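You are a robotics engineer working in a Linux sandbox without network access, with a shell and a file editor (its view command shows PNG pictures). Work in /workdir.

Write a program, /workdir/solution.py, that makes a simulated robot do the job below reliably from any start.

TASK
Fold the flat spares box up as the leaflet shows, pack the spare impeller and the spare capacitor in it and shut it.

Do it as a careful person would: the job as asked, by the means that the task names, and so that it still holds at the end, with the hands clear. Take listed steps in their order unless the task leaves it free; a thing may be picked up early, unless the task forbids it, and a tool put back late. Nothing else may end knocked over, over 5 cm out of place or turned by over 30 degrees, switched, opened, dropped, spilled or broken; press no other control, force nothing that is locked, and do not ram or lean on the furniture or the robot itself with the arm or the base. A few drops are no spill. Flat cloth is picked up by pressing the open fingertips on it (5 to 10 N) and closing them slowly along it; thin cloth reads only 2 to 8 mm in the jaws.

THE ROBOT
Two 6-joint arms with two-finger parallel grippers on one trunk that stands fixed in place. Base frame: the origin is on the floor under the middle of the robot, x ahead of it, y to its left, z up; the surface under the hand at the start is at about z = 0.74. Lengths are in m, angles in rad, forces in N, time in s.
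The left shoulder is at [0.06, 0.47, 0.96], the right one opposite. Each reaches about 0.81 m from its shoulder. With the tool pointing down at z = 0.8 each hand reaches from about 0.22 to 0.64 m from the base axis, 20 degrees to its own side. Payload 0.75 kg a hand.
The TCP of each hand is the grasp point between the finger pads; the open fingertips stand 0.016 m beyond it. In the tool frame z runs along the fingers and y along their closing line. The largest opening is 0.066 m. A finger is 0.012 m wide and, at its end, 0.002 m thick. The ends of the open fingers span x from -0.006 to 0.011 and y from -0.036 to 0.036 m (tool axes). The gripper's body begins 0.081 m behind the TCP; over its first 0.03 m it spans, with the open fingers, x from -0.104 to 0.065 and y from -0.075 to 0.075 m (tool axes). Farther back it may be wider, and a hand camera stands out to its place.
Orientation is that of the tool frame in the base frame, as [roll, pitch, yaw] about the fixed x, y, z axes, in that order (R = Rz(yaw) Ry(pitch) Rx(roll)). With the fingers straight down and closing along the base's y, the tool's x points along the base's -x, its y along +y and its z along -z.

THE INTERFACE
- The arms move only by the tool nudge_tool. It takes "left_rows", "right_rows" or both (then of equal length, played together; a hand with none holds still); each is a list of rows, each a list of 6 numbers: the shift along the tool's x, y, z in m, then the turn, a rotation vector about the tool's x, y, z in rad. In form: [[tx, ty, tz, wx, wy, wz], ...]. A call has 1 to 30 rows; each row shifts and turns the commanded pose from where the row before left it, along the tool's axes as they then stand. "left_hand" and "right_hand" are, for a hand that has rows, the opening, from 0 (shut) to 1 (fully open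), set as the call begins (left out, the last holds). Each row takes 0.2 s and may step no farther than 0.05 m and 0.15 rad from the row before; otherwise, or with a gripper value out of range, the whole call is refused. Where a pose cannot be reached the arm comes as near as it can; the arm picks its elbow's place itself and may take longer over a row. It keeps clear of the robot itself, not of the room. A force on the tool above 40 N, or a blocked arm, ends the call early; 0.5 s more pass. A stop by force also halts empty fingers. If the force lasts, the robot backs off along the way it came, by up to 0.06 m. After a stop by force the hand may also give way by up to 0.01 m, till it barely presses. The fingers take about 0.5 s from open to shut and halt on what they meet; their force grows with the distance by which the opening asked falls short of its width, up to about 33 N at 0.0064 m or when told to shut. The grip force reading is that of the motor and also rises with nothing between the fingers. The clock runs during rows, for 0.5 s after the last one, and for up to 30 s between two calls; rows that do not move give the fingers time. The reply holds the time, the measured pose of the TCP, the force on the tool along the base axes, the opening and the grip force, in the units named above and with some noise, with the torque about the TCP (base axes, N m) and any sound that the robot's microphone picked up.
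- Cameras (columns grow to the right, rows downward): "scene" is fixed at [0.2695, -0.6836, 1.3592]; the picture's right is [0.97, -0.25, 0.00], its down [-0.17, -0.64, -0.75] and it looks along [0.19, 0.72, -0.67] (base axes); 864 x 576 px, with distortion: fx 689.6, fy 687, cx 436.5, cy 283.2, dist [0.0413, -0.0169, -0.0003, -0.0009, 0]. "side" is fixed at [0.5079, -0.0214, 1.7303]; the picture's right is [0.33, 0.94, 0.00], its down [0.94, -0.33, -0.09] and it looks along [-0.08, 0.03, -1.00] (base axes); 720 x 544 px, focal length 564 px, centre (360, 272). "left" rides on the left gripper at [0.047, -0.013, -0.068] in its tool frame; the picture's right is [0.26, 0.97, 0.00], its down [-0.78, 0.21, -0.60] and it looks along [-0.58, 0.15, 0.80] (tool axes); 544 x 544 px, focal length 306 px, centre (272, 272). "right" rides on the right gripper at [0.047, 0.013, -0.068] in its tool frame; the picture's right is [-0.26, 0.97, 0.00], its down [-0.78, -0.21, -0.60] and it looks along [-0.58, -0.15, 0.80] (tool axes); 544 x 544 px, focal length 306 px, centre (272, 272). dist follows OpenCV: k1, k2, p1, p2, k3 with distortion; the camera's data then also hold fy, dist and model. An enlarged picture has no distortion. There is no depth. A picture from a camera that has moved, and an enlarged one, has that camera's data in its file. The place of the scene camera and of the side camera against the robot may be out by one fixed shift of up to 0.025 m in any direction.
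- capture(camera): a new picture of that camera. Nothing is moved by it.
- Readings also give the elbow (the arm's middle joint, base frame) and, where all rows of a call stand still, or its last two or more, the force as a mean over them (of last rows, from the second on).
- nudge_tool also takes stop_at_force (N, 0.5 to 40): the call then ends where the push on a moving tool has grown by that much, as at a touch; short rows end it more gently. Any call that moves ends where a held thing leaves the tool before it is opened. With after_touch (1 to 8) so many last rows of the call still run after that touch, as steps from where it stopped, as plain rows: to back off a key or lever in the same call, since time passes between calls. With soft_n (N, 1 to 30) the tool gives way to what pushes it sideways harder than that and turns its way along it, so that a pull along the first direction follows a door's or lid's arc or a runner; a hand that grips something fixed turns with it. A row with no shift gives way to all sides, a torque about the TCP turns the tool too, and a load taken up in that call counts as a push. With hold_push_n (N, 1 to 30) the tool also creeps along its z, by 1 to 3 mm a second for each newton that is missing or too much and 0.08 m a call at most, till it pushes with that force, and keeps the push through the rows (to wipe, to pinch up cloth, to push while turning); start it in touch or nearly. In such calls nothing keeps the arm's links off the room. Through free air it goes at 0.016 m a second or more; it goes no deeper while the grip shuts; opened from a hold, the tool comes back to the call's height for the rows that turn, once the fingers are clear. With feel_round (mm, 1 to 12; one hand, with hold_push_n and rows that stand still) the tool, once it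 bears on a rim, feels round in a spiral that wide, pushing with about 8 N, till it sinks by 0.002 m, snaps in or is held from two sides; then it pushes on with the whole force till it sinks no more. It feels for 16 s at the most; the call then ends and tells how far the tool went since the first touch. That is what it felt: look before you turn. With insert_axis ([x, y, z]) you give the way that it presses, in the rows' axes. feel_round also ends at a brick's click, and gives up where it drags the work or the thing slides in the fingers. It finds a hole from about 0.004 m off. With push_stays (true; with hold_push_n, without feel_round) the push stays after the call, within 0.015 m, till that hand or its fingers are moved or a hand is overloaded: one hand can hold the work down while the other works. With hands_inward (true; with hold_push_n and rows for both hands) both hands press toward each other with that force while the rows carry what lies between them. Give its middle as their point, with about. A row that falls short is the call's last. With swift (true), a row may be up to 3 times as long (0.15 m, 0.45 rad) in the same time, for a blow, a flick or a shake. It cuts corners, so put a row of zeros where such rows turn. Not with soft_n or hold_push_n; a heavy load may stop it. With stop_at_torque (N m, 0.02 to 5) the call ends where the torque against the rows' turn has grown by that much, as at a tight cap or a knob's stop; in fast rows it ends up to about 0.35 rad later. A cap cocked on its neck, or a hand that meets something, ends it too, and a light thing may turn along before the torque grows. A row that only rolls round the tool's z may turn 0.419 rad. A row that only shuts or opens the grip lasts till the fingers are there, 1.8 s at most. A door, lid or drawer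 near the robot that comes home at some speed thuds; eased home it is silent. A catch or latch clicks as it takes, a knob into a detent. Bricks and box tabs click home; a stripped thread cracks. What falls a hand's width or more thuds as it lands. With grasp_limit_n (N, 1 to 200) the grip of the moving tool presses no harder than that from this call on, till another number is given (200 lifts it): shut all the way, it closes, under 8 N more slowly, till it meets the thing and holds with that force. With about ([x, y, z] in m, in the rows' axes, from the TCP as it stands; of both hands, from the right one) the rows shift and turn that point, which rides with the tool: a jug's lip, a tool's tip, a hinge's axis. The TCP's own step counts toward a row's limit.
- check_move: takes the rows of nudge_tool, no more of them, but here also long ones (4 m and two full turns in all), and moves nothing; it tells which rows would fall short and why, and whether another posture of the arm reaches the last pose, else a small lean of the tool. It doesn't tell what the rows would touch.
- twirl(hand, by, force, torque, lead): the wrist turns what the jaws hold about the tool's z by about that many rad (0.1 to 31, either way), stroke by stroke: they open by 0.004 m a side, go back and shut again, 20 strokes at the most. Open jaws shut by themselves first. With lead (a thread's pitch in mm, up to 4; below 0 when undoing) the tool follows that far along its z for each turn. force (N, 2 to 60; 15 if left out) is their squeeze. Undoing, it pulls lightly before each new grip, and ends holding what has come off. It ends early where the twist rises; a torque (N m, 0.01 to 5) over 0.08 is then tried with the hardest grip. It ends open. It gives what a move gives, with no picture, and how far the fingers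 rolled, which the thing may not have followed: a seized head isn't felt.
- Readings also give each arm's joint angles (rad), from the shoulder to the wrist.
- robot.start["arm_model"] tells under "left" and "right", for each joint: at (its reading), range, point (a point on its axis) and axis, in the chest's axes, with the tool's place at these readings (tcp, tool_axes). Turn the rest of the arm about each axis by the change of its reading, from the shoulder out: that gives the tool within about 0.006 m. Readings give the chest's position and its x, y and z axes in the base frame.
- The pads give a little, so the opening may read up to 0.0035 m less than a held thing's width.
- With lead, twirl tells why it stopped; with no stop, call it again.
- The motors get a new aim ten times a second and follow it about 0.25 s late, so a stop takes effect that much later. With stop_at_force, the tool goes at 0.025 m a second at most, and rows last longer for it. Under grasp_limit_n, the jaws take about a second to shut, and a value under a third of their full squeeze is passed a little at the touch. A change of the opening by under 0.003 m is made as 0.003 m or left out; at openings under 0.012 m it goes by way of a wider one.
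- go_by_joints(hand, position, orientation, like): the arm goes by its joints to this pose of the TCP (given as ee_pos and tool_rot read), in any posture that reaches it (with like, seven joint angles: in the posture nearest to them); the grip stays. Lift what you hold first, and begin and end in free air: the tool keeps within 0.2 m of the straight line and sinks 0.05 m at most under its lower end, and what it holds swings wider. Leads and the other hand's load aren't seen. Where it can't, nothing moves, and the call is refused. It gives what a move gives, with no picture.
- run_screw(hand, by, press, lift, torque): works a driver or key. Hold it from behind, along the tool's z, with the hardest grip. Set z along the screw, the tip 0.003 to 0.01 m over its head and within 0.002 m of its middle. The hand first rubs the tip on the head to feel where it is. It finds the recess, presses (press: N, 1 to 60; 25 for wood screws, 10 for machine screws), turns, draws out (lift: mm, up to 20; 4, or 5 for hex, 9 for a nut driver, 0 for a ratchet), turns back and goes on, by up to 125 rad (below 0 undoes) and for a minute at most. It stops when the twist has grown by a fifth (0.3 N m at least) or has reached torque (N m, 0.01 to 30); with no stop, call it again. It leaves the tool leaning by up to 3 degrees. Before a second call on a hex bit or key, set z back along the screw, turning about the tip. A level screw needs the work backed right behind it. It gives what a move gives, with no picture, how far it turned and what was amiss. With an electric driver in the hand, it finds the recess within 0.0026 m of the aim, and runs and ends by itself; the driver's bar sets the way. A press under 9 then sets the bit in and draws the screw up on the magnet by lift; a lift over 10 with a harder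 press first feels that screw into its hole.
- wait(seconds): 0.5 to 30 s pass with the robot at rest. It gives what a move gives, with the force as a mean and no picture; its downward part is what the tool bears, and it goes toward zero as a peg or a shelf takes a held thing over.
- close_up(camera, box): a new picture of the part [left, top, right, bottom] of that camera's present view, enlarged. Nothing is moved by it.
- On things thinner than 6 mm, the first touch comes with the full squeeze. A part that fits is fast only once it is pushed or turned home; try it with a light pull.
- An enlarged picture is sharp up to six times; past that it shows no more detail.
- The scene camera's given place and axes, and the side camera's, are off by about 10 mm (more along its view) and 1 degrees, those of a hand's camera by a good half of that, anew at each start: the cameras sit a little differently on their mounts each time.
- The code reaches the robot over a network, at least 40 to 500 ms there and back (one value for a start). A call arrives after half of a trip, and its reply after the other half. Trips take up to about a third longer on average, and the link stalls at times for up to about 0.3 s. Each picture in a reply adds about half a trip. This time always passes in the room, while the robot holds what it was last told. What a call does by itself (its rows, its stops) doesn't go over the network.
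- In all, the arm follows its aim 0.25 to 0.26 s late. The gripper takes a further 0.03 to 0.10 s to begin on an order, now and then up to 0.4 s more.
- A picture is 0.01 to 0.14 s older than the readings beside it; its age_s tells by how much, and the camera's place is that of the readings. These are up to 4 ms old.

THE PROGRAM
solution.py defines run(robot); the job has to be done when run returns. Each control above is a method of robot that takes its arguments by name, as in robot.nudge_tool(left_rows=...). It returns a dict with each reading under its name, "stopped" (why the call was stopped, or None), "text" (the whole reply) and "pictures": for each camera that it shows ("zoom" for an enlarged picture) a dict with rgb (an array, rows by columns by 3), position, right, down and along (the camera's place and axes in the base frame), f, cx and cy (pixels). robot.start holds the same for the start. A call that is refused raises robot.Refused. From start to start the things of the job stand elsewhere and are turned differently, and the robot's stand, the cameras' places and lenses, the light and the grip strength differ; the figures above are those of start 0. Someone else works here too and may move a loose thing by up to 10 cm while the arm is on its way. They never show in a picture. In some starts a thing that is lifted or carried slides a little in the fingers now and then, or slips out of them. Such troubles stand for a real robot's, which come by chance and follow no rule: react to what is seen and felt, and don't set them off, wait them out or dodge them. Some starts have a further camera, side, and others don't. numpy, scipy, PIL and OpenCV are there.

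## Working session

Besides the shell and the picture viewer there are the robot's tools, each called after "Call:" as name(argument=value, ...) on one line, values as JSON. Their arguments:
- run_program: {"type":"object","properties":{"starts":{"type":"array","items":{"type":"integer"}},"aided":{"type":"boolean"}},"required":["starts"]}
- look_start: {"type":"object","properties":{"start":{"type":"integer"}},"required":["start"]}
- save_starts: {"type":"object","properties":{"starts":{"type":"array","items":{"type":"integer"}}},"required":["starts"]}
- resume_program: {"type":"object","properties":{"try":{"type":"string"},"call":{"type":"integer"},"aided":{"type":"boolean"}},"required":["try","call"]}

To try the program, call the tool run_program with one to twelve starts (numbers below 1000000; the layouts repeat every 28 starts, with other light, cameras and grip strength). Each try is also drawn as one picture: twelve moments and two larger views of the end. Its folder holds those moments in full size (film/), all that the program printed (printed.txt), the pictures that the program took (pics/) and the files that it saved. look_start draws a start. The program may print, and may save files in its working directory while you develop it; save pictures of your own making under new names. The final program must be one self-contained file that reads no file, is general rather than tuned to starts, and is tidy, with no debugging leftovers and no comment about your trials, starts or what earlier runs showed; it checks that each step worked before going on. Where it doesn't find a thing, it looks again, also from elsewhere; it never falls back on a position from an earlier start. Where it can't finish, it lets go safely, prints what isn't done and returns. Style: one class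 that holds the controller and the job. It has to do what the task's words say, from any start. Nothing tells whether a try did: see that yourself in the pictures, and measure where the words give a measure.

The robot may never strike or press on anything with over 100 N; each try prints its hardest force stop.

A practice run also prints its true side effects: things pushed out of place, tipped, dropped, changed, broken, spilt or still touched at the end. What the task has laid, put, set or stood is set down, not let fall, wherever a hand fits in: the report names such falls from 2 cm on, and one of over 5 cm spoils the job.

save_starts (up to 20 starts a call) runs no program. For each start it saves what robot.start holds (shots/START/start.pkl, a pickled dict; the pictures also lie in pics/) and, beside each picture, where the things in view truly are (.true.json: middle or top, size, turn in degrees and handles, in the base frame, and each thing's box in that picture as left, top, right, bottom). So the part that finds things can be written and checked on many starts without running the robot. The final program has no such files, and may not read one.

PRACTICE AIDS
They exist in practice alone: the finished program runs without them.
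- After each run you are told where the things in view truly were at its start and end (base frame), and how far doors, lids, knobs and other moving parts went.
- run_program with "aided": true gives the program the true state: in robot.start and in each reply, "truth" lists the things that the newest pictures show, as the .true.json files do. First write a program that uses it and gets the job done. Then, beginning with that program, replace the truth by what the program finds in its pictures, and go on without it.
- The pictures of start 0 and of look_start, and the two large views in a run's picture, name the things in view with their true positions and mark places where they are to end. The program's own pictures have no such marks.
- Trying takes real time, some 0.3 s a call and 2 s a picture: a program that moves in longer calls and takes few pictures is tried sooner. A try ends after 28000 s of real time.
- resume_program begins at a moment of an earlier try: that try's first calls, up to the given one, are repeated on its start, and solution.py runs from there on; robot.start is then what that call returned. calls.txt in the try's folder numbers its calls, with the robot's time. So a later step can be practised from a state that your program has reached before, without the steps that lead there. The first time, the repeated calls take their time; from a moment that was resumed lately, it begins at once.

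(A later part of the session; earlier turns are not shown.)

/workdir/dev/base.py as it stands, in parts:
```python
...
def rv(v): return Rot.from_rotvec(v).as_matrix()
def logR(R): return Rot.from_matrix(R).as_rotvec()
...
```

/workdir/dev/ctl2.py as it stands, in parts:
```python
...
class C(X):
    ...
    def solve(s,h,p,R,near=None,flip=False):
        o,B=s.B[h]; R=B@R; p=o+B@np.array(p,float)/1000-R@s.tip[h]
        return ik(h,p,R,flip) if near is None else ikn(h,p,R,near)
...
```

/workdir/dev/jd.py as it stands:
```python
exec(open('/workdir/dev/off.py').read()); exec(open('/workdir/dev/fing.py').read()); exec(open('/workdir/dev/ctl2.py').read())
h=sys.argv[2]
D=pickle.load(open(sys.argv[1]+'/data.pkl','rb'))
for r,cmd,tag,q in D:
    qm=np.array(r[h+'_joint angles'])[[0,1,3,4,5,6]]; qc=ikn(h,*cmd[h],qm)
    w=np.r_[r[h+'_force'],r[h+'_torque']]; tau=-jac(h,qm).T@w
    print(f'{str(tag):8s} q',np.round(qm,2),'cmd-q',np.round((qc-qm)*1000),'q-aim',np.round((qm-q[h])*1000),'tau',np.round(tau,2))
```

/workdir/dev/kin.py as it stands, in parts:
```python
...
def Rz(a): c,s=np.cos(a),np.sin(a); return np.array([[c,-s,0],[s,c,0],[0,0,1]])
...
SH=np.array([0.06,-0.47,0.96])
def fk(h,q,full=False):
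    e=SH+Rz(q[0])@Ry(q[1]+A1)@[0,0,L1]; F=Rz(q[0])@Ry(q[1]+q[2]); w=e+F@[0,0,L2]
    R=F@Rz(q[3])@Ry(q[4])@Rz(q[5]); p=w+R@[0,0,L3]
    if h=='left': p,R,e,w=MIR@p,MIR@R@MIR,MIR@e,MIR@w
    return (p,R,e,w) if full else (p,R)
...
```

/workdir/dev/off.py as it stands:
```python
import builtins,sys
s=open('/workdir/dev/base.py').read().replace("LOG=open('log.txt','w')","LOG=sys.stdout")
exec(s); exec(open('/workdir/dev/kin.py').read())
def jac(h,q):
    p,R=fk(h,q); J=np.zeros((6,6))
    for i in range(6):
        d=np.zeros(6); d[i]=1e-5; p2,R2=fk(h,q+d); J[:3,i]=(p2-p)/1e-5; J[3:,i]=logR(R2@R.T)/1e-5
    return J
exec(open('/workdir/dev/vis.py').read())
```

Call:
run_program(starts=[0,5,16])

```text
start 0: the program ran to its end; ended at 61 s after 35 calls; force stops 0; side effects: none; picture: runs/027_start0/film.png
truly, at the start (base frame, m): flat spares box middle [0.456, -0.031, 0.741], turned 10.0 degrees; spare impeller middle [0.522, -0.322, 0.752], turned 36.0 degrees; flat spares box inside top [0.456, -0.029, 0.743], turned 10.0 degrees; spare capacitor middle [0.493, 0.332, 0.752], turned 87.0 degrees; flat spares box left lid wing middle [0.315, 0.146, 0.741], turned to 0.0 degrees (shut 90.0, open 0.0); flat spares box left back ear middle [0.321, 0.047, 0.741], turned to 0.0 degrees (shut 90.0, open 0.0); flat spares box lid middle [0.424, 0.161, 0.741], turned to 0.0 degrees (shut 90.0, open 0.0); flat spares box back wall middle [0.439, 0.068, 0.741], turned to -0.0 degrees (shut 90.0, open 0.0); flat spares box left front ear middle [0.355, -0.152, 0.741], turned to -0.0 degrees (shut 90.0, open 0.0); flat spares box left side middle [0.338, -0.051, 0.741], turned to 0.0 degrees (shut 90.0, open 0.0); flat spares box lid flap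 middle [0.409, 0.251, 0.741], turned to 0.0 degrees (shut 90.0, open 0.0); flat spares box front wall middle [0.473, -0.13, 0.741], turned to -0.0 degrees (shut 90.0, open 0.0); flat spares box wall top middle [0.477, -0.157, 0.741], turned to -0.0 degrees (shut 90.0, open 0.0); flat spares box inner wall middle [0.482, -0.183, 0.741], turned to 0.0 degrees (shut 90.0, open 0.0); flat spares box right lid wing middle [0.531, 0.183, 0.741], turned to 0.0 degrees (shut 90.0, open 0.0); flat spares box right back ear middle [0.558, 0.087, 0.741], turned to 0.0 degrees (shut 90.0, open 0.0)
truly, at the end (base frame, m): flat spares box middle [0.456, -0.031, 0.741], turned 10.0 degrees; spare impeller middle [0.522, -0.322, 0.752], turned 36.0 degrees; flat spares box inside top [0.456, -0.029, 0.743], turned 10.0 degrees; spare capacitor middle [0.493, 0.332, 0.752], turned 87.0 degrees; flat spares box lid flap middle [0.409, 0.251, 0.741], turned to 0.0 degrees (shut 90.0, open 0.0); flat spares box inner wall middle [0.482, -0.183, 0.741], turned to 0.0 degrees (shut 90.0, open 0.0); flat spares box right lid wing middle [0.531, 0.183, 0.741], turned to 0.0 degrees (shut 90.0, open 0.0); flat spares box lid middle [0.424, 0.161, 0.741], turned to 0.0 degrees (shut 90.0, open 0.0); flat spares box wall top middle [0.477, -0.157, 0.741], turned to -0.0 degrees (shut 90.0, open 0.0); flat spares box left front ear middle [0.355, -0.152, 0.741], turned to -0.0 degrees (shut 90.0, open 0.0); flat spares box front wall middle [0.473, -0.13, 0.741], turned to -0.0 degrees (shut 90.0, open 0.0); flat spares box left lid wing middle [0.315, 0.146, 0.741], turned to 0.0 degrees (shut 90.0, open 0.0); flat spares box right front ear middle [0.591, -0.112, 0.741], turned to -0.0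 degrees (shut 90.0, open 0.0); flat spares box right back ear middle [0.558, 0.087, 0.741], turned to 0.0 degrees (shut 90.0, open 0.0); flat spares box back wall middle [0.439, 0.068, 0.741], turned to -0.0 degrees (shut 90.0, open 0.0); flat spares box left side middle [0.338, -0.051, 0.741], turned to 0.0 degrees (shut 90.0, open 0.0)
truly, parts that move: flat spares box left lid wing turns from 90 (shut) to 0 (open) degrees: 0 at the start, 0 to 0 on the way, 0 at the end; flat spares box left back ear turns from 90 (shut) to 0 (open) degrees: 0 at the start, 0 to 0 on the way, 0 at the end; flat spares box lid turns from 90 (shut) to 0 (open) degrees: 0 at the start, 0 to 0 on the way, 0 at the end; flat spares box back wall turns from 90 (shut) to 0 (open) degrees: -0 at the start, -0 to -0 on the way, -0 at the end; flat spares box left front ear turns from 90 (shut) to 0 (open) degrees: -0 at the start, -0 to -0 on the way, -0 at the end; flat spares box left side turns from 90 (shut) to 0 (open) degrees: 0 at the start, 0 to 0 on the way, 0 at the end; flat spares box lid flap turns from 90 (shut) to 0 (open) degrees: 0 at the start, 0 to 0 on the way, 0 at the end; flat spares box front wall turns from 90 (shut) to 0 (open) degrees: -0 at the start, -0 to -0 on the way, -0 at the end

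start 5: the program ran to its end; ended at 56 s after 35 calls; force stops 0; side effects: none; picture: runs/027_start5/film.png
truly, at the start (base frame, m): flat spares box middle [0.387, -0.017, 0.741], turned -14.0 degrees; spare impeller middle [0.534, -0.287, 0.752], turned -124.0 degrees; flat spares box inside top [0.387, -0.015, 0.743], turned -14.0 degrees; spare capacitor middle [0.41, 0.456, 0.752], turned 113.0 degrees; flat spares box inner wall middle [0.349, -0.166, 0.741], turned to 0.0 degrees (shut 90.0, open 0.0); flat spares box wall top middle [0.355, -0.14, 0.741], turned to -0.0 degrees (shut 90.0, open 0.0); flat spares box front wall middle [0.362, -0.114, 0.741], turned to -0.0 degrees (shut 90.0, open 0.0); flat spares box right front ear middle [0.478, -0.146, 0.741], turned to -0.0 degrees (shut 90.0, open 0.0); flat spares box left front ear middle [0.245, -0.087, 0.741], turned to -0.0 degrees (shut 90.0, open 0.0); flat spares box right side middle [0.503, -0.047, 0.741], turned to 0.0 degrees (shut 90.0, open 0.0); flat spares box left lid wing middle [0.329, 0.202, 0.741], turned to 0.0 degrees (shut 90.0, open 0.0); flat spares box left back ear middle [0.295, 0.109, 0.741], turned to 0.0 degrees (shut 90.0, open 0.0); flat spares box lid middle [0.435, 0.172, 0.741], turned to 0.0 degrees (shut 90.0, open 0.0); flat spares box left side middle [0.27, 0.012, 0.741], turned to 0.0 degrees (shut 90.0, open 0.0); flat spares box back wall middle [0.411, 0.08, 0.741], turned to -0.0 degrees (shut 90.0, open 0.0); flat spares box lid flap middle [0.457, 0.26, 0.741], turned to 0.0 degrees (shut 90.0, open 0.0)
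truly, at the end (base frame, m): flat spares box middle [0.387, -0.017, 0.741], turned -14.0 degrees; spare impeller middle [0.534, -0.287, 0.752], turned -124.0 degrees; flat spares box inside top [0.387, -0.015, 0.743], turned -14.0 degrees; spare capacitor middle [0.41, 0.456, 0.752], turned 113.0 degrees; flat spares box lid flap middle [0.457, 0.26, 0.741], turned to 0.0 degrees (shut 90.0, open 0.0); flat spares box left lid wing middle [0.329, 0.202, 0.741], turned to 0.0 degrees (shut 90.0, open 0.0); flat spares box lid middle [0.435, 0.172, 0.741], turned to 0.0 degrees (shut 90.0, open 0.0); flat spares box inner wall middle [0.349, -0.166, 0.741], turned to 0.0 degrees (shut 90.0, open 0.0); flat spares box right front ear middle [0.478, -0.146, 0.741], turned to -0.0 degrees (shut 90.0, open 0.0); flat spares box right lid wing middle [0.542, 0.148, 0.741], turned to 0.0 degrees (shut 90.0, open 0.0); flat spares box wall top middle [0.355, -0.14, 0.741], turned to -0.0 degrees (shut 90.0, open 0.0); flat spares box front wall middle [0.362, -0.114, 0.741], turned to -0.0 degrees (shut 90.0, open 0.0); flat spares box back wall middle [0.411, 0.08, 0.741], turned to -0.0 degrees (shut 90.0, open 0.0); flat spares box left back ear middle [0.295, 0.109, 0.741], turned to 0.0 degrees (shut 90.0, open 0.0); flat spares box right side middle [0.503, -0.047, 0.741], turned to 0.0 degrees (shut 90.0, open 0.0); flat spares box right back ear middle [0.527, 0.05, 0.741], turned to 0.0 degrees (shut 90.0, open 0.0)
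truly, parts that move: flat spares box inner wall turns from 90 (shut) to 0 (open) degrees: 0 at the start, 0 to 0 on the way, 0 at the end; flat spares box wall top turns from 90 (shut) to 0 (open) degrees: -0 at the start, -0 to -0 on the way, -0 at the end; flat spares box front wall turns from 90 (shut) to 0 (open) degrees: -0 at the start, -0 to -0 on the way, -0 at the end; flat spares box right front ear turns from 90 (shut) to 0 (open) degrees: -0 at the start, -0 to -0 on the way, -0 at the end; flat spares box left front ear turns from 90 (shut) to 0 (open) degrees: -0 at the start, -0 to -0 on the way, -0 at the end; flat spares box right side turns from 90 (shut) to 0 (open) degrees: 0 at the start, 0 to 0 on the way, 0 at the end; flat spares box left lid wing turns from 90 (shut) to 0 (open) degrees: 0 at the start, 0 to 0 on the way, 0 at the end; flat spares box left back ear turns from 90 (shut) to 0 (open) degrees: 0 at the start, 0 to 0 on the way, 0 at the end

start 16: the program ran to its end; ended at 63 s after 35 calls; force stops 0; side effects: none; picture: runs/027_start16/film.png
truly, at the start (base frame, m): flat spares box middle [0.416, 0.01, 0.741], turned 3.0 degrees; spare impeller middle [0.376, -0.29, 0.752], turned 26.0 degrees; flat spares box inside top [0.416, 0.012, 0.743], turned 3.0 degrees; spare capacitor middle [0.625, 0.237, 0.752], turned -154.0 degrees; flat spares box left front ear middle [0.302, -0.099, 0.741], turned to -0.0 degrees (shut 90.0, open 0.0); flat spares box wall top middle [0.424, -0.117, 0.741], turned to -0.0 degrees (shut 90.0, open 0.0); flat spares box inner wall middle [0.425, -0.143, 0.741], turned to 0.0 degrees (shut 90.0, open 0.0); flat spares box front wall middle [0.422, -0.09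, 0.741], turned to -0.0 degrees (shut 90.0, open 0.0); flat spares box left side middle [0.296, 0.003, 0.741], turned to 0.0 degrees (shut 90.0, open 0.0); flat spares box right front ear middle [0.542, -0.085, 0.741], turned to -0.0 degrees (shut 90.0, open 0.0); flat spares box left back ear middle [0.29, 0.102, 0.741], turned to 0.0 degrees (shut 90.0, open 0.0); flat spares box back wall middle [0.41, 0.11, 0.741], turned to -0.0 degrees (shut 90.0, open 0.0); flat spares box right side middle [0.536, 0.017, 0.741], turned to 0.0 degrees (shut 90.0, open 0.0); flat spares box right back ear middle [0.53, 0.117, 0.741], turned to 0.0 degrees (shut 90.0, open 0.0); flat spares box left lid wing middle [0.294, 0.201, 0.741], turned to 0.0 degrees (shut 90.0, open 0.0)
truly, at the end (base frame, m): flat spares box middle [0.416, 0.01, 0.741], turned 3.0 degrees; spare impeller middle [0.376, -0.29, 0.752], turned 26.0 degrees; flat spares box inside top [0.416, 0.012, 0.743], turned 3.0 degrees; spare capacitor middle [0.625, 0.237, 0.752], turned -154.0 degrees; flat spares box lid flap middle [0.399, 0.295, 0.741], turned to 0.0 degrees (shut 90.0, open 0.0); flat spares box right lid wing middle [0.514, 0.215, 0.741], turned to 0.0 degrees (shut 90.0, open 0.0); flat spares box lid middle [0.404, 0.205, 0.741], turned to 0.0 degrees (shut 90.0, open 0.0); flat spares box left lid wing middle [0.294, 0.201, 0.741], turned to 0.0 degrees (shut 90.0, open 0.0); flat spares box inner wall middle [0.425, -0.143, 0.741], turned to 0.0 degrees (shut 90.0, open 0.0); flat spares box wall top middle [0.424, -0.117, 0.741], turned to -0.0 degrees (shut 90.0, open 0.0); flat spares box back wall middle [0.41, 0.11, 0.741], turned to -0.0 degrees (shut 90.0, open 0.0); flat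 spares box right back ear middle [0.53, 0.117, 0.741], turned to 0.0 degrees (shut 90.0, open 0.0); flat spares box front wall middle [0.422, -0.09, 0.741], turned to -0.0 degrees (shut 90.0, open 0.0); flat spares box right front ear middle [0.542, -0.085, 0.741], turned to -0.0 degrees (shut 90.0, open 0.0); flat spares box left front ear middle [0.302, -0.099, 0.741], turned to -0.0 degrees (shut 90.0, open 0.0); flat spares box left back ear middle [0.29, 0.102, 0.741], turned to 0.0 degrees (shut 90.0, open 0.0)
truly, parts that move: flat spares box left front ear turns from 90 (shut) to 0 (open) degrees: -0 at the start, -0 to -0 on the way, -0 at the end; flat spares box wall top turns from 90 (shut) to 0 (open) degrees: -0 at the start, -0 to -0 on the way, -0 at the end; flat spares box inner wall turns from 90 (shut) to 0 (open) degrees: 0 at the start, 0 to 0 on the way, 0 at the end; flat spares box front wall turns from 90 (shut) to 0 (open) degrees: -0 at the start, -0 to -0 on the way, -0 at the end; flat spares box left side turns from 90 (shut) to 0 (open) degrees: 0 at the start, 0 to 0 on the way, 0 at the end; flat spares box right front ear turns from 90 (shut) to 0 (open) degrees: -0 at the start, -0 to -0 on the way, -0 at the end; flat spares box left back ear turns from 90 (shut) to 0 (open) degrees: 0 at the start, 0 to 0 on the way, 0 at the end; flat spares box back wall turns from 90 (shut) to 0 (open) degrees: -0 at the start, -0 to -0 on the way, -0 at the end
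```

```bash
cd /workdir/dev; cat > id2.py <<'EOF'
import glob,pickle,os,sys
os.chdir('/workdir/tmp')
for f in ('base','kin','vis','fing','ctl2'): exec(open(f'/workdir/dev/{f}.py').read())
print=_print
for d in sorted(glob.glob('/workdir/runs/*/id.pkl')):
    D=pickle.load(open(d,'rb'))
    for h in H:
        S=[r for r in D if r[0]==h]; print(d.split('/')[-2],h,np.abs(S[0][2]-S[0][4]).max().round(3))
        E=np.array([(r[2]-r[1])*1000 for r in S]); s=np.array([r[3] for r in S])
        sag=(E[0::2]+E[1::2])/2; pl=-(E[0::2]*s[0::2]+E[1::2]*s[1::2])/2
        print('  sag2',sag[:,1].round(0),'play2',pl[:,1].round(0),'sag3',sag[:,2].round(0),'play3',pl[:,2].round(0))
        print('  sag',sag.mean(0).round(1),sag.std(0).round(1),'play',pl.mean(0).round(1),pl.std(0).round(1))
for r in S[::2]:
    p,R,e,w=fk('right',r[1],True); u=Rz(r[1][0])[:,0]; print(np.round([(e-SH)@u,(w-SH)@u,(p-SH)@u],3),np.round(r[1],2))
EOF
python id2.py
```

```text
027_start0 left 0.002
  sag2 [13. 23. 26. 24. 21. 16. 22.] play2 [19. 20. 26. 22. 18. 16. 18.] sag3 [7. 4. 7. 5. 4. 6. 2.] play3 [10.  9. 13. 10.  8.  7.  6.]
  sag [-0.  20.7  5.  -1.3  0.6 -0.8] [0.8 4.5 1.9 2.3 2.3 2.7] play [ 3.5 19.6  8.9  2.5  5.2  3.2] [1.5 3.1 2.1 3.6 2.3 4.3]
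027_start0 right 0.004
  sag2 [13. 22. 27. 22. 19. 15. 20.] play2 [15. 16. 21. 21. 18. 16. 19.] sag3 [3. 2. 6. 6. 5. 6. 5.] play3 [ 8.  4.  8. 10.  9. 10.  8.]
  sag [ 0.2 19.6  4.9 -1.2  1.4  0.7] [1.2 4.4 1.5 1.7 1.8 3. ] play [ 2.9 18.1  8.2  2.6  6.6  3.1] [1.4 2.1 1.8 2.7 2.4 4. ]
027_start16 left 0.003
  sag2 [13. 18. 27. 20. 21. 12. 20.] play2 [15. 16. 21. 17. 21. 13. 20.] sag3 [5. 8. 7. 6. 1. 7. 6.] play3 [12. 10. 10.  4. 11.  8. 13.]
  sag [ 0.7 18.8  5.6 -1.   1.4  0.5] [1.7 4.8 2.3 2.7 2.4 3.8] play [ 3.  17.5  9.7  1.6  7.   4.4] [1.  3.1 2.8 3.2 3.2 1.6]
027_start16 right 0.001
  sag2 [13. 21. 26. 18. 16. 19. 21.] play2 [10. 17. 22. 16. 14. 13. 18.] sag3 [5. 8. 5. 8. 7. 0. 3.] play3 [ 9. 12. 15.  5.  9.  9. 10.]
  sag [-1.1 19.1  5.3 -0.6  1.7 -1.5] [1.7 3.8 2.6 1.3 2.6 1.9] play [ 2.7 15.7  9.7  3.2  5.4  2.4] [1.1 3.7 2.8 3.8 1.7 4.9]
027_start5 left 0.003
  sag2 [12. 21. 25. 20. 20. 16. 20.] play2 [15. 18. 22. 17. 19. 13. 20.] sag3 [3. 6. 9. 9. 5. 5. 6.] play3 [11.  7. 10.  6. 11.  9. 11.]
  sag [ 0.6 18.9  6.2 -1.9  0.8  0.8] [1.  3.8 2.1 1.9 2.6 2.5] play [ 2.7 17.6  9.4  2.5  6.9  2.3] [1.2 2.7 1.9 1.9 1.7 2.7]
027_start5 right 0.004
  sag2 [12. 21. 29. 20. 19. 16. 19.] play2 [14. 18. 25. 19. 19. 16. 18.] sag3 [ 4.  8.  2. 10.  2.  4.  5.] play3 [ 9.  8. 13.  9. 10. 10.  8.]
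  sag [ 0.7 19.3  5.1 -2.9  0.4  1.9] [1.9 4.9 2.7 4.6 4.  4. ] play [ 3.5 18.3  9.7  2.5  6.2  3.7] [1.2 3.  1.5 2.4 1.1 1.9]
[0.057 0.278 0.28 ] [ 0.5  -0.01  2.32  0.14  0.82 -1.15]
[0.157 0.398 0.42 ] [ 0.43  0.34  1.87  0.46  0.87 -1.42]
[0.236 0.507 0.543] [ 0.44  0.68  1.33  0.61  1.02 -1.43]
[0.182 0.441 0.436] [0.7  0.44 1.66 0.03 1.07 0.7 ]
[0.142 0.383 0.349] [ 0.97  0.28  1.92 -0.09  1.11 -0.54]
[0.038 0.297 0.407] [ 0.74 -0.07  2.17  0.13  0.46 -0.12]
[0.145 0.404 0.398] [ 0.2   0.3   1.81  0.03  1.06 -1.37]
```

```bash
cd /workdir; ls runs/024_start5/pics | head -30; cat runs/024_start5/pics/$(ls runs/024_start5/pics | grep json | tail -1) | head -c 700; echo; python - <<'EOF'
import json,glob
for n in range(0,20,1):
    T=json.load(open(sorted(glob.glob(f'/workdir/shots/{n}/pics/*scene*.true.json'))[0]))
    T=T if isinstance(T,list) else T.get('things',T)
    print(n,[(t['name'][-9:],t.get('size')) for t in T if t['name'] in('flat spares box','spare impeller','spare capacitor')])
EOF
```

```text
000_left.json
000_left.png
000_right.json
000_right.png
000_scene.json
000_scene.png
000_side.json
000_side.png
005_left.json
005_left.png
006_left.json
006_left.png
007_right.json
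007_right.png
008_right.json
008_right.png
024_right.json
024_right.png
025_left.json
025_left.png
027_right.json
027_right.png
028_left.json
028_left.png
036_scene.json
036_scene.png
042_scene.json
042_scene.png
{"position": [-0.4928, 0.8796, 1.9476], "right": [-0.6755, -0.7374, 0.0], "down": [-0.4824, 0.4419, -0.7563], "along": [0.5577, -0.5109, -0.6542], "f": 777.3, "cx": 436.5, "cy": 283.2, "fy": 774.4, "dist": [0.0413, -0.0169, -0.0003, -0.0009, 0], "model": "radial", "age_s": 0.041}
0 [('pares box', [0.193, 0.153, 0.003]), (' impeller', [0.098, 0.1, 0.025]), ('capacitor', [0.038, 0.024, 0.024])]
1 [('pares box', [0.193, 0.153, 0.003]), (' impeller', [0.098, 0.1, 0.025]), ('capacitor', [0.038, 0.024, 0.024])]
2 [('pares box', [0.193, 0.153, 0.003]), (' impeller', [0.098, 0.1, 0.025]), ('capacitor', [0.038, 0.024, 0.024])]
3 [('pares box', [0.193, 0.153, 0.003]), (' impeller', [0.098, 0.1, 0.025]), ('capacitor', [0.038, 0.024, 0.024])]
4 [('pares box', [0.193, 0.153, 0.003]), (' impeller', [0.098, 0.1, 0.025]), ('capacitor', [0.038, 0.024, 0.024])]
5 [('pares box', [0.193, 0.153, 0.003]), (' impeller', [0.098, 0.1, 0.025]), ('capacitor', [0.038, 0.024, 0.024])]
6 [('pares box', [0.193, 0.153, 0.003]), (' impeller', [0.098, 0.1, 0.025]), ('capacitor', [0.038, 0.024, 0.024])]
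7 [('pares box', [0.193, 0.153, 0.003]), (' impeller', [0.098, 0.1, 0.025]), ('capacitor', [0.038, 0.024, 0.024])]
8 [('pares box', [0.193, 0.153, 0.003]), (' impeller', [0.098, 0.1, 0.025]), ('capacitor', [0.038, 0.024, 0.024])]
9 [('pares box', [0.193, 0.153, 0.003]), (' impeller', [0.098, 0.1, 0.025]), ('capacitor', [0.038, 0.024, 0.024])]
10 [('pares box', [0.193, 0.153, 0.003]), (' impeller', [0.098, 0.1, 0.025]), ('capacitor', [0.038, 0.024, 0.024])]
11 [('pares box', [0.193, 0.153, 0.003]), (' impeller', [0.098, 0.1, 0.025]), ('capacitor', [0.038, 0.024, 0.024])]
12 [('pares box', [0.193, 0.153, 0.003]), (' impeller', [0.098, 0.1, 0.025]), ('capacitor', [0.038, 0.024, 0.024])]
13 [('pares box', [0.193, 0.153, 0.003]), (' impeller', [0.098, 0.1, 0.025]), ('capacitor', [0.038, 0.024, 0.024])]
14 [('pares box', [0.193, 0.153, 0.003]), (' impeller', [0.098, 0.1, 0.025]), ('capacitor', [0.038, 0.024, 0.024])]
15 [('pares box', [0.193, 0.153, 0.003]), (' impeller', [0.098, 0.1, 0.025]), ('capacitor', [0.038, 0.024, 0.024])]
16 [('pares box', [0.193, 0.153, 0.003]), (' impeller', [0.098, 0.1, 0.025]), ('capacitor', [0.038, 0.024, 0.024])]
17 [('pares box', [0.193, 0.153, 0.003]), (' impeller', [0.098, 0.1, 0.025]), ('capacitor', [0.038, 0.024, 0.024])]
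18 [('pares box', [0.193, 0.153, 0.003]), (' impeller', [0.098, 0.1, 0.025]), ('capacitor', [0.038, 0.024, 0.024])]
19 [('pares box', [0.193, 0.153, 0.003]), (' impeller', [0.098, 0.1, 0.025]), ('capacitor', [0.038, 0.024, 0.024])]
```

```bash
mkdir -p /workdir/dev/old; cd /workdir/dev; mv e?.py e1?.py ctl.py jd.py id.py old/ 2>/dev/null
cat > model.py <<'EOF'
import cv2
CARD=2.9
def _panels():
    """name: (parent, point on the crease, flat direction away from it, outline), mm in the box frame"""
    def both(half): return half+[(-a,b) for a,b in half[::-1]]
    P={'base':(None,None,None,both([(96.5,-76.7),(96.5,76.5)])),
       'front':('base',(0,-76.7),(0,-1),both([(98,-123.7),(98,-76.7)])),
       'top':('front',(0,-123.7),(0,-1),both([(94,-130.4),(94,-123.7)])),
       'inner':('top',(0,-130.4),(0,-1),both([(90.8,-175.6),(94,-130.4)])),
       'back':('base',(0,76.5),(0,1),both([(96.7,76.5),(96.7,123.4)])),
       'lid':('back',(0,123.4),(0,1),both([(92.8,123.4),(92.8,266.5)])),
       'flap':('lid',(0,266.5),(0,1),both([(87.2,266.5),(76.2,305)]))}
    for s,k in ((1,'+'),(-1,'-')):
        def side(pts): return [(s*a,b) for a,b in pts][::s]
        P['side'+k]=('base',(96.5*s,0),(s,0),side([(96.5,-73.3),(144,-73.3),(144,73.3),(96.5,73.3)]))
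        P['ear'+k]=('side'+k,(0,-73.3),(0,-1),side([(100.4,-132.8),(132.5,-132.8),(142.3,-113.6),(142.3,-73.3),(100.4,-73.3)]))
        P['rear'+k]=('side'+k,(0,73.3),(0,1),side([(100.4,73.3),(142.3,73.3),(142.3,109),(132.3,127.8),(100.4,127.8)]))
        P['wing'+k]=('lid',(92.1*s,0),(s,0),side([(92.8,130.5),(98,132),(109,141.5),(121,155.5),(131.4,172),(131.4,244),(92.8,259.5)]))
        P['tab'+k]=('inner',None,None,side([(38,-178.5),(69.5,-178.5),(70.6,-175.6),(37,-175.6)]))
    return P
PANELS=_panels()
TRUE={'front wall':'front','wall top':'top','inner wall':'inner','back wall':'back','lid':'lid','lid flap':'flap'}
for _w,_k in (('right','+'),('left','-')): TRUE.update({_w+' side':'side'+_k,_w+' front ear':'ear'+_k,_w+' back ear':'rear'+_k,_w+' lid wing':'wing'+_k})
def place_panels(A):
    """name: (R,t) taking flat coordinates to the box frame at crease angles A (degrees)"""
    T={}
    for n,(par,p,o,_) in PANELS.items():
        R,t=T[par] if par else (np.eye(3),np.zeros(3))
        if p is not None and A.get(n,0):
            c=np.array([*p,CARD/2]); Q=rv(np.array([o[1],-o[0],0])*np.radians(A[n])); R,t=R@Q,t+R@(c-Q@c)
        T[n]=R,t
    return T
def _samples():
    out=[]
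    for i,(n,(_,_,_,poly)) in enumerate(PANELS.items()):
        loops=[np.array(poly,float)]
        for L in loops:
            for a,b in zip(L,np.roll(L,-1,0)):
                d=np.linalg.norm(b-a); m=int(d/5)
                for k in range(m):
                    for z in (0,CARD): out.append((i,*(a+(b-a)*(k+.5)/m),z,*((b-a)/d),0))
    S=np.array(out); return S[:,0].astype(int),S[:,1:4],S[:,4:7]
SI,SP,ST=_samples()
SLOTS=[np.array([(s*35.3,-72.6),(s*72.5,-72.6),(s*72.5,-67.7),(s*35.3,-67.7)]) for s in (1,-1)]
def edges(A):
    T=place_panels(A); R=np.array([r for r,_ in T.values()])[SI]; t=np.array([t for _,t in T.values()])[SI]
    return np.einsum('nij,nj->ni',R,SP)+t,np.einsum('nij,nj->ni',R,ST)
def prisms(A):
    T=place_panels(A)
    return {n:np.array([(a,b,z) for z in (0,CARD) for a,b in PANELS[n][3]])@T[n][0].T+T[n][1] for n in PANELS}
def camR(c):
    R=np.column_stack([c['right'],c['down'],c['along']]); u,_,v=np.linalg.svd(R); return u@v
def proj(c,Pc):
    z=np.maximum(Pc[...,2],1e-3); a,b=Pc[...,0]/z,Pc[...,1]/z
    if 'dist' in c:
        k1,k2,p1,p2,k3=c['dist']; r=np.minimum(a*a+b*b,1.5); g=1+k1*r+k2*r*r+k3*r**3
        a,b=a*g+2*p1*a*b+p2*(r+2*a*a),b*g+p1*(r+2*b*b)+2*p2*a*b
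    return np.stack([c['cx']-.5+c['f']*a,c['cy']-.5+c.get('fy',c['f'])*b],-1)
def samp(img,uv):
    sh=uv.shape[:-1]; m=uv.reshape(-1,2).astype('f4'); n=len(m); w=1024; m=np.vstack([m,np.zeros((-n%w,2),'f4')]).reshape(-1,w,2)
    o=cv2.remap(img,m[...,0],m[...,1],cv2.INTER_LINEAR,borderMode=cv2.BORDER_CONSTANT,borderValue=0)
    return o.reshape(-1,*img.shape[2:])[:n].reshape(sh+img.shape[2:])
def hull_px(c,V,near=15.):
    """picture outline of the convex body with camera-frame corners V"""
    a,b=V[V[:,2]>=near],V[V[:,2]<near]
    if len(a)==0: return None
    if len(b):
        k=(a[:,None,2]-near)/(a[:,None,2]-b[None,:,2]); a=np.vstack([a,(a[:,None]+(b[None]-a[:,None])*k[...,None]).reshape(-1,3)])
    return cv2.convexHull(np.round(np.clip(proj(c,a),-1e5,1e5)*16).astype('i4'))
def silhouette(c,R,t,A):
    m=np.zeros(c['rgb'].shape[:2],'u1')
    for V in prisms(A).values():
        hp=hull_px(c,V@R.T+t)
        if hp is not None: cv2.fillConvexPoly(m,hp,1,shift=4)
    return m.astype('f4')
def rim(c,R,t,A):
    """the edge samples that lie on the outline: index, picture place, outward normal"""
    P,T=edges(A); Pc=P@R.T+t; uv=proj(c,Pc); n=proj(c,Pc+T@R.T*0.1)-uv; L=np.linalg.norm(n,axis=1); n=np.c_[-n[:,1],n[:,0]]/(L[:,None]+1e-12)
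    m=silhouette(c,R,t,A); a,b=samp(m,uv+1.3*n),samp(m,uv-1.3*n); n*=np.sign(b-a)[:,None]
    hh,ww=m.shape; ok=(np.abs(a-b)>0.55)&(Pc[:,2]>25)&(uv.min(1)>3)&(uv[:,0]<ww-4)&(uv[:,1]<hh-4)&(L*Pc[:,2]/c['f']>0.03)
    out=((uv[::2]-uv[1::2])*(n[::2]+n[1::2])).sum(1)>0; both=ok[::2]&ok[1::2]; ok[::2]&=~both|out; ok[1::2]&=~both|~out
    ok&=samp(m,uv+4*n)<0.5
    i=np.flatnonzero(ok); return i,uv[i],n[i]
def cardness(rgb):
    f=cv2.GaussianBlur(rgb.astype('f4'),(0,0),0.7); s=f.sum(2)+30; ch=(f[...,0]-f[...,2])/s; lum=s/3
    hi=np.percentile(ch,95); card=ch>0.8*hi
    known=((lum>0.45*np.median(lum[card]))|(ch>0.6*hi)).astype('f4')
    valid=cv2.erode(cv2.morphologyEx(known,cv2.MORPH_CLOSE,np.ones((13,13),'u1')),np.ones((5,5),'u1'),borderValue=0)
    return ch/np.median(ch[card]),valid
def track(c,R,t,A,free={},reach=30,sig=(0.05,15.)):
    """fit the box (R,t: box frame to camera frame, mm) and the crease angles named in free (name: spread) to a picture"""
    red,valid=cardness(c['rgb']); A0=dict(A); A=dict(A); R0,t0=R.copy(),t.copy(); names=list(free)
    if reach:
        i,uv,n=rim(c,R,t,A); i,n=i[::2],n[::2]; P=edges(A)[0][i]; best=(-1e9,); soft=cv2.GaussianBlur(np.clip(red,0,1),(0,0),2)
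        if len(i)<8: return R,t,A,dict(n=0,share=0)
        g=np.arange(-reach,reach+1,3.); d=np.stack(np.meshgrid(g,g,[0.]),-1).reshape(-1,1,3); mid=P.mean(0)*[1,1,0]
        for a in np.radians(np.arange(-reach/5,reach/5+.1,1.5)):
            U=proj(c,((P-mid)@Rz(a).T+mid+d)@R.T+t); ui,uo=U-6*n,U+6*n
            sc=((samp(soft,ui)-samp(soft,uo))*samp(valid,ui)*samp(valid,uo)).sum(1)*(1-0.15*(d[:,0]**2).sum(1)/reach**2); k=np.argmax(sc)
            if sc[k]>best[0]: best=(sc[k],a,d[k,0])
        R,t=R@Rz(best[1]),t+R@(best[2]+mid-Rz(best[1])@mid)
    W=np.diag(np.r_[np.repeat(sig,3),[free[k] for k in names]]**-2.)
    for rng in (14,10,7,5,3,2):
        i,uv,n=rim(c,R,t,A)
        if len(i)<12: return R,t,A,dict(n=0,share=0)
        k=np.arange(-rng-1,rng+1.1,0.5); S=uv[:,None]+k[None,:,None]*n[:,None]
        v=samp(red,S); g=v[:,:-4]-v[:,4:]; kk=k[2:-2]; ok=samp(valid,S).min(1)>0.5
        j=np.argmax(g*np.exp(-0.3*(kk/rng)**2),1); gm=g[np.arange(len(j)),j]
        w=np.clip(g-0.6*gm[:,None],0,None)*(np.abs(kk-kk[j][:,None])<2); off=(w*kk).sum(1)/(w.sum(1)+1e-9)
        seen=ok.sum(); ok&=gm>0.13
        if ok.sum()<12: return R,t,A,dict(n=0,share=0)
        tgt,n,i=(uv+off[:,None]*n)[ok],n[ok],i[ok]
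        for it in range(2):
            P=edges(A)[0][i]
            def res(P,e=np.zeros(6)): return ((proj(c,(P@R.T+t)@rv(e[:3]).T+e[3:])-tgt)*n).sum(1)
            r=res(P); J=np.stack([(res(P,e)-r)/1e-4 for e in np.eye(6)*1e-4]+[(res(edges({**A,m:A.get(m,0)+0.01})[0][i])-r)/0.01 for m in names],1)
            w=1/(1+(r/(0.25*rng))**2)/(0.5*rng)**2; dR=R@R0.T; pr=np.r_[logR(dR),t-dR@t0,[A.get(m,0)-A0.get(m,0) for m in names]]
            Hs=J.T@(J*w[:,None])+W; d=-np.linalg.solve(Hs,J.T@(w*r)+W@pr); R,t=rv(d[:3])@R,rv(d[:3])@t+d[3:6]
            for m,e in zip(names,d[6:]): A[m]=A.get(m,0)+e
    good=np.abs(r)<1.3; sd=np.sqrt(np.diag(np.linalg.inv(Hs)))
    return R,t,A,dict(n=int(good.sum()),share=round(float(good.sum()/seen),2),sd=dict(zip(names,np.round(sd[6:],1))))
def overlay(c,R,t,A):
    im=np.ascontiguousarray(c['rgb']).copy()
    for u in rim(c,R,t,A)[1]: cv2.circle(im,(int(round(u[0])),int(round(u[1]))),1,(255,0,0),-1)
    return im
EOF
cat > tv.py <<'EOF'
import json,glob,os,sys,time
os.chdir('/workdir/tmp')
for f in ('base','kin','model'): exec(open(f'/workdir/dev/{f}.py').read())
print=_print
def load(p):
    c=json.load(open(p+'.json')); c['rgb']=np.array(Image.open(p+'.png').convert('RGB')); return c
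if __name__=='__main__':
  ims=[]
  for p,(x,y,a) in (('024_start5/pics/027_right',(406,-47,0)),('024_start5/pics/028_left',(406,-47,0)),('024_start5/pics/006_left',(387,-17,-14))):
    c=load('/workdir/runs/'+p); Rc=camR(c); t0=time.time()
    R,t,A,q=track(c,Rc.T@Rz(np.radians(a)),Rc.T@(np.array([x,y,740])-np.array(c['position'])*1000),{})
    print(q,np.round(Rc@t+np.array(c['position'])*1000,1),np.round(np.degrees(logR(Rc@R)),1),time.time()-t0); ims.append(overlay(c,R,t,A))
  Image.fromarray(np.hstack(ims)).save('m.png')
EOF
python tv.py
```

```text
{'n': 94, 'share': 0.97, 'sd': {}} [409.5 -45.6 741.8] [ 0.9  2.4 -2. ] 0.03999686241149902
{'n': 58, 'share': 0.95, 'sd': {}} [409.9 -49.3 748.3] [-0.  -0.7 -3.2] 0.03217649459838867
{'n': 136, 'share': 0.83, 'sd': {}} [377.7 -10.7 747. ] [ -0.1  -0.2 -17.4] 0.04410219192504883
```

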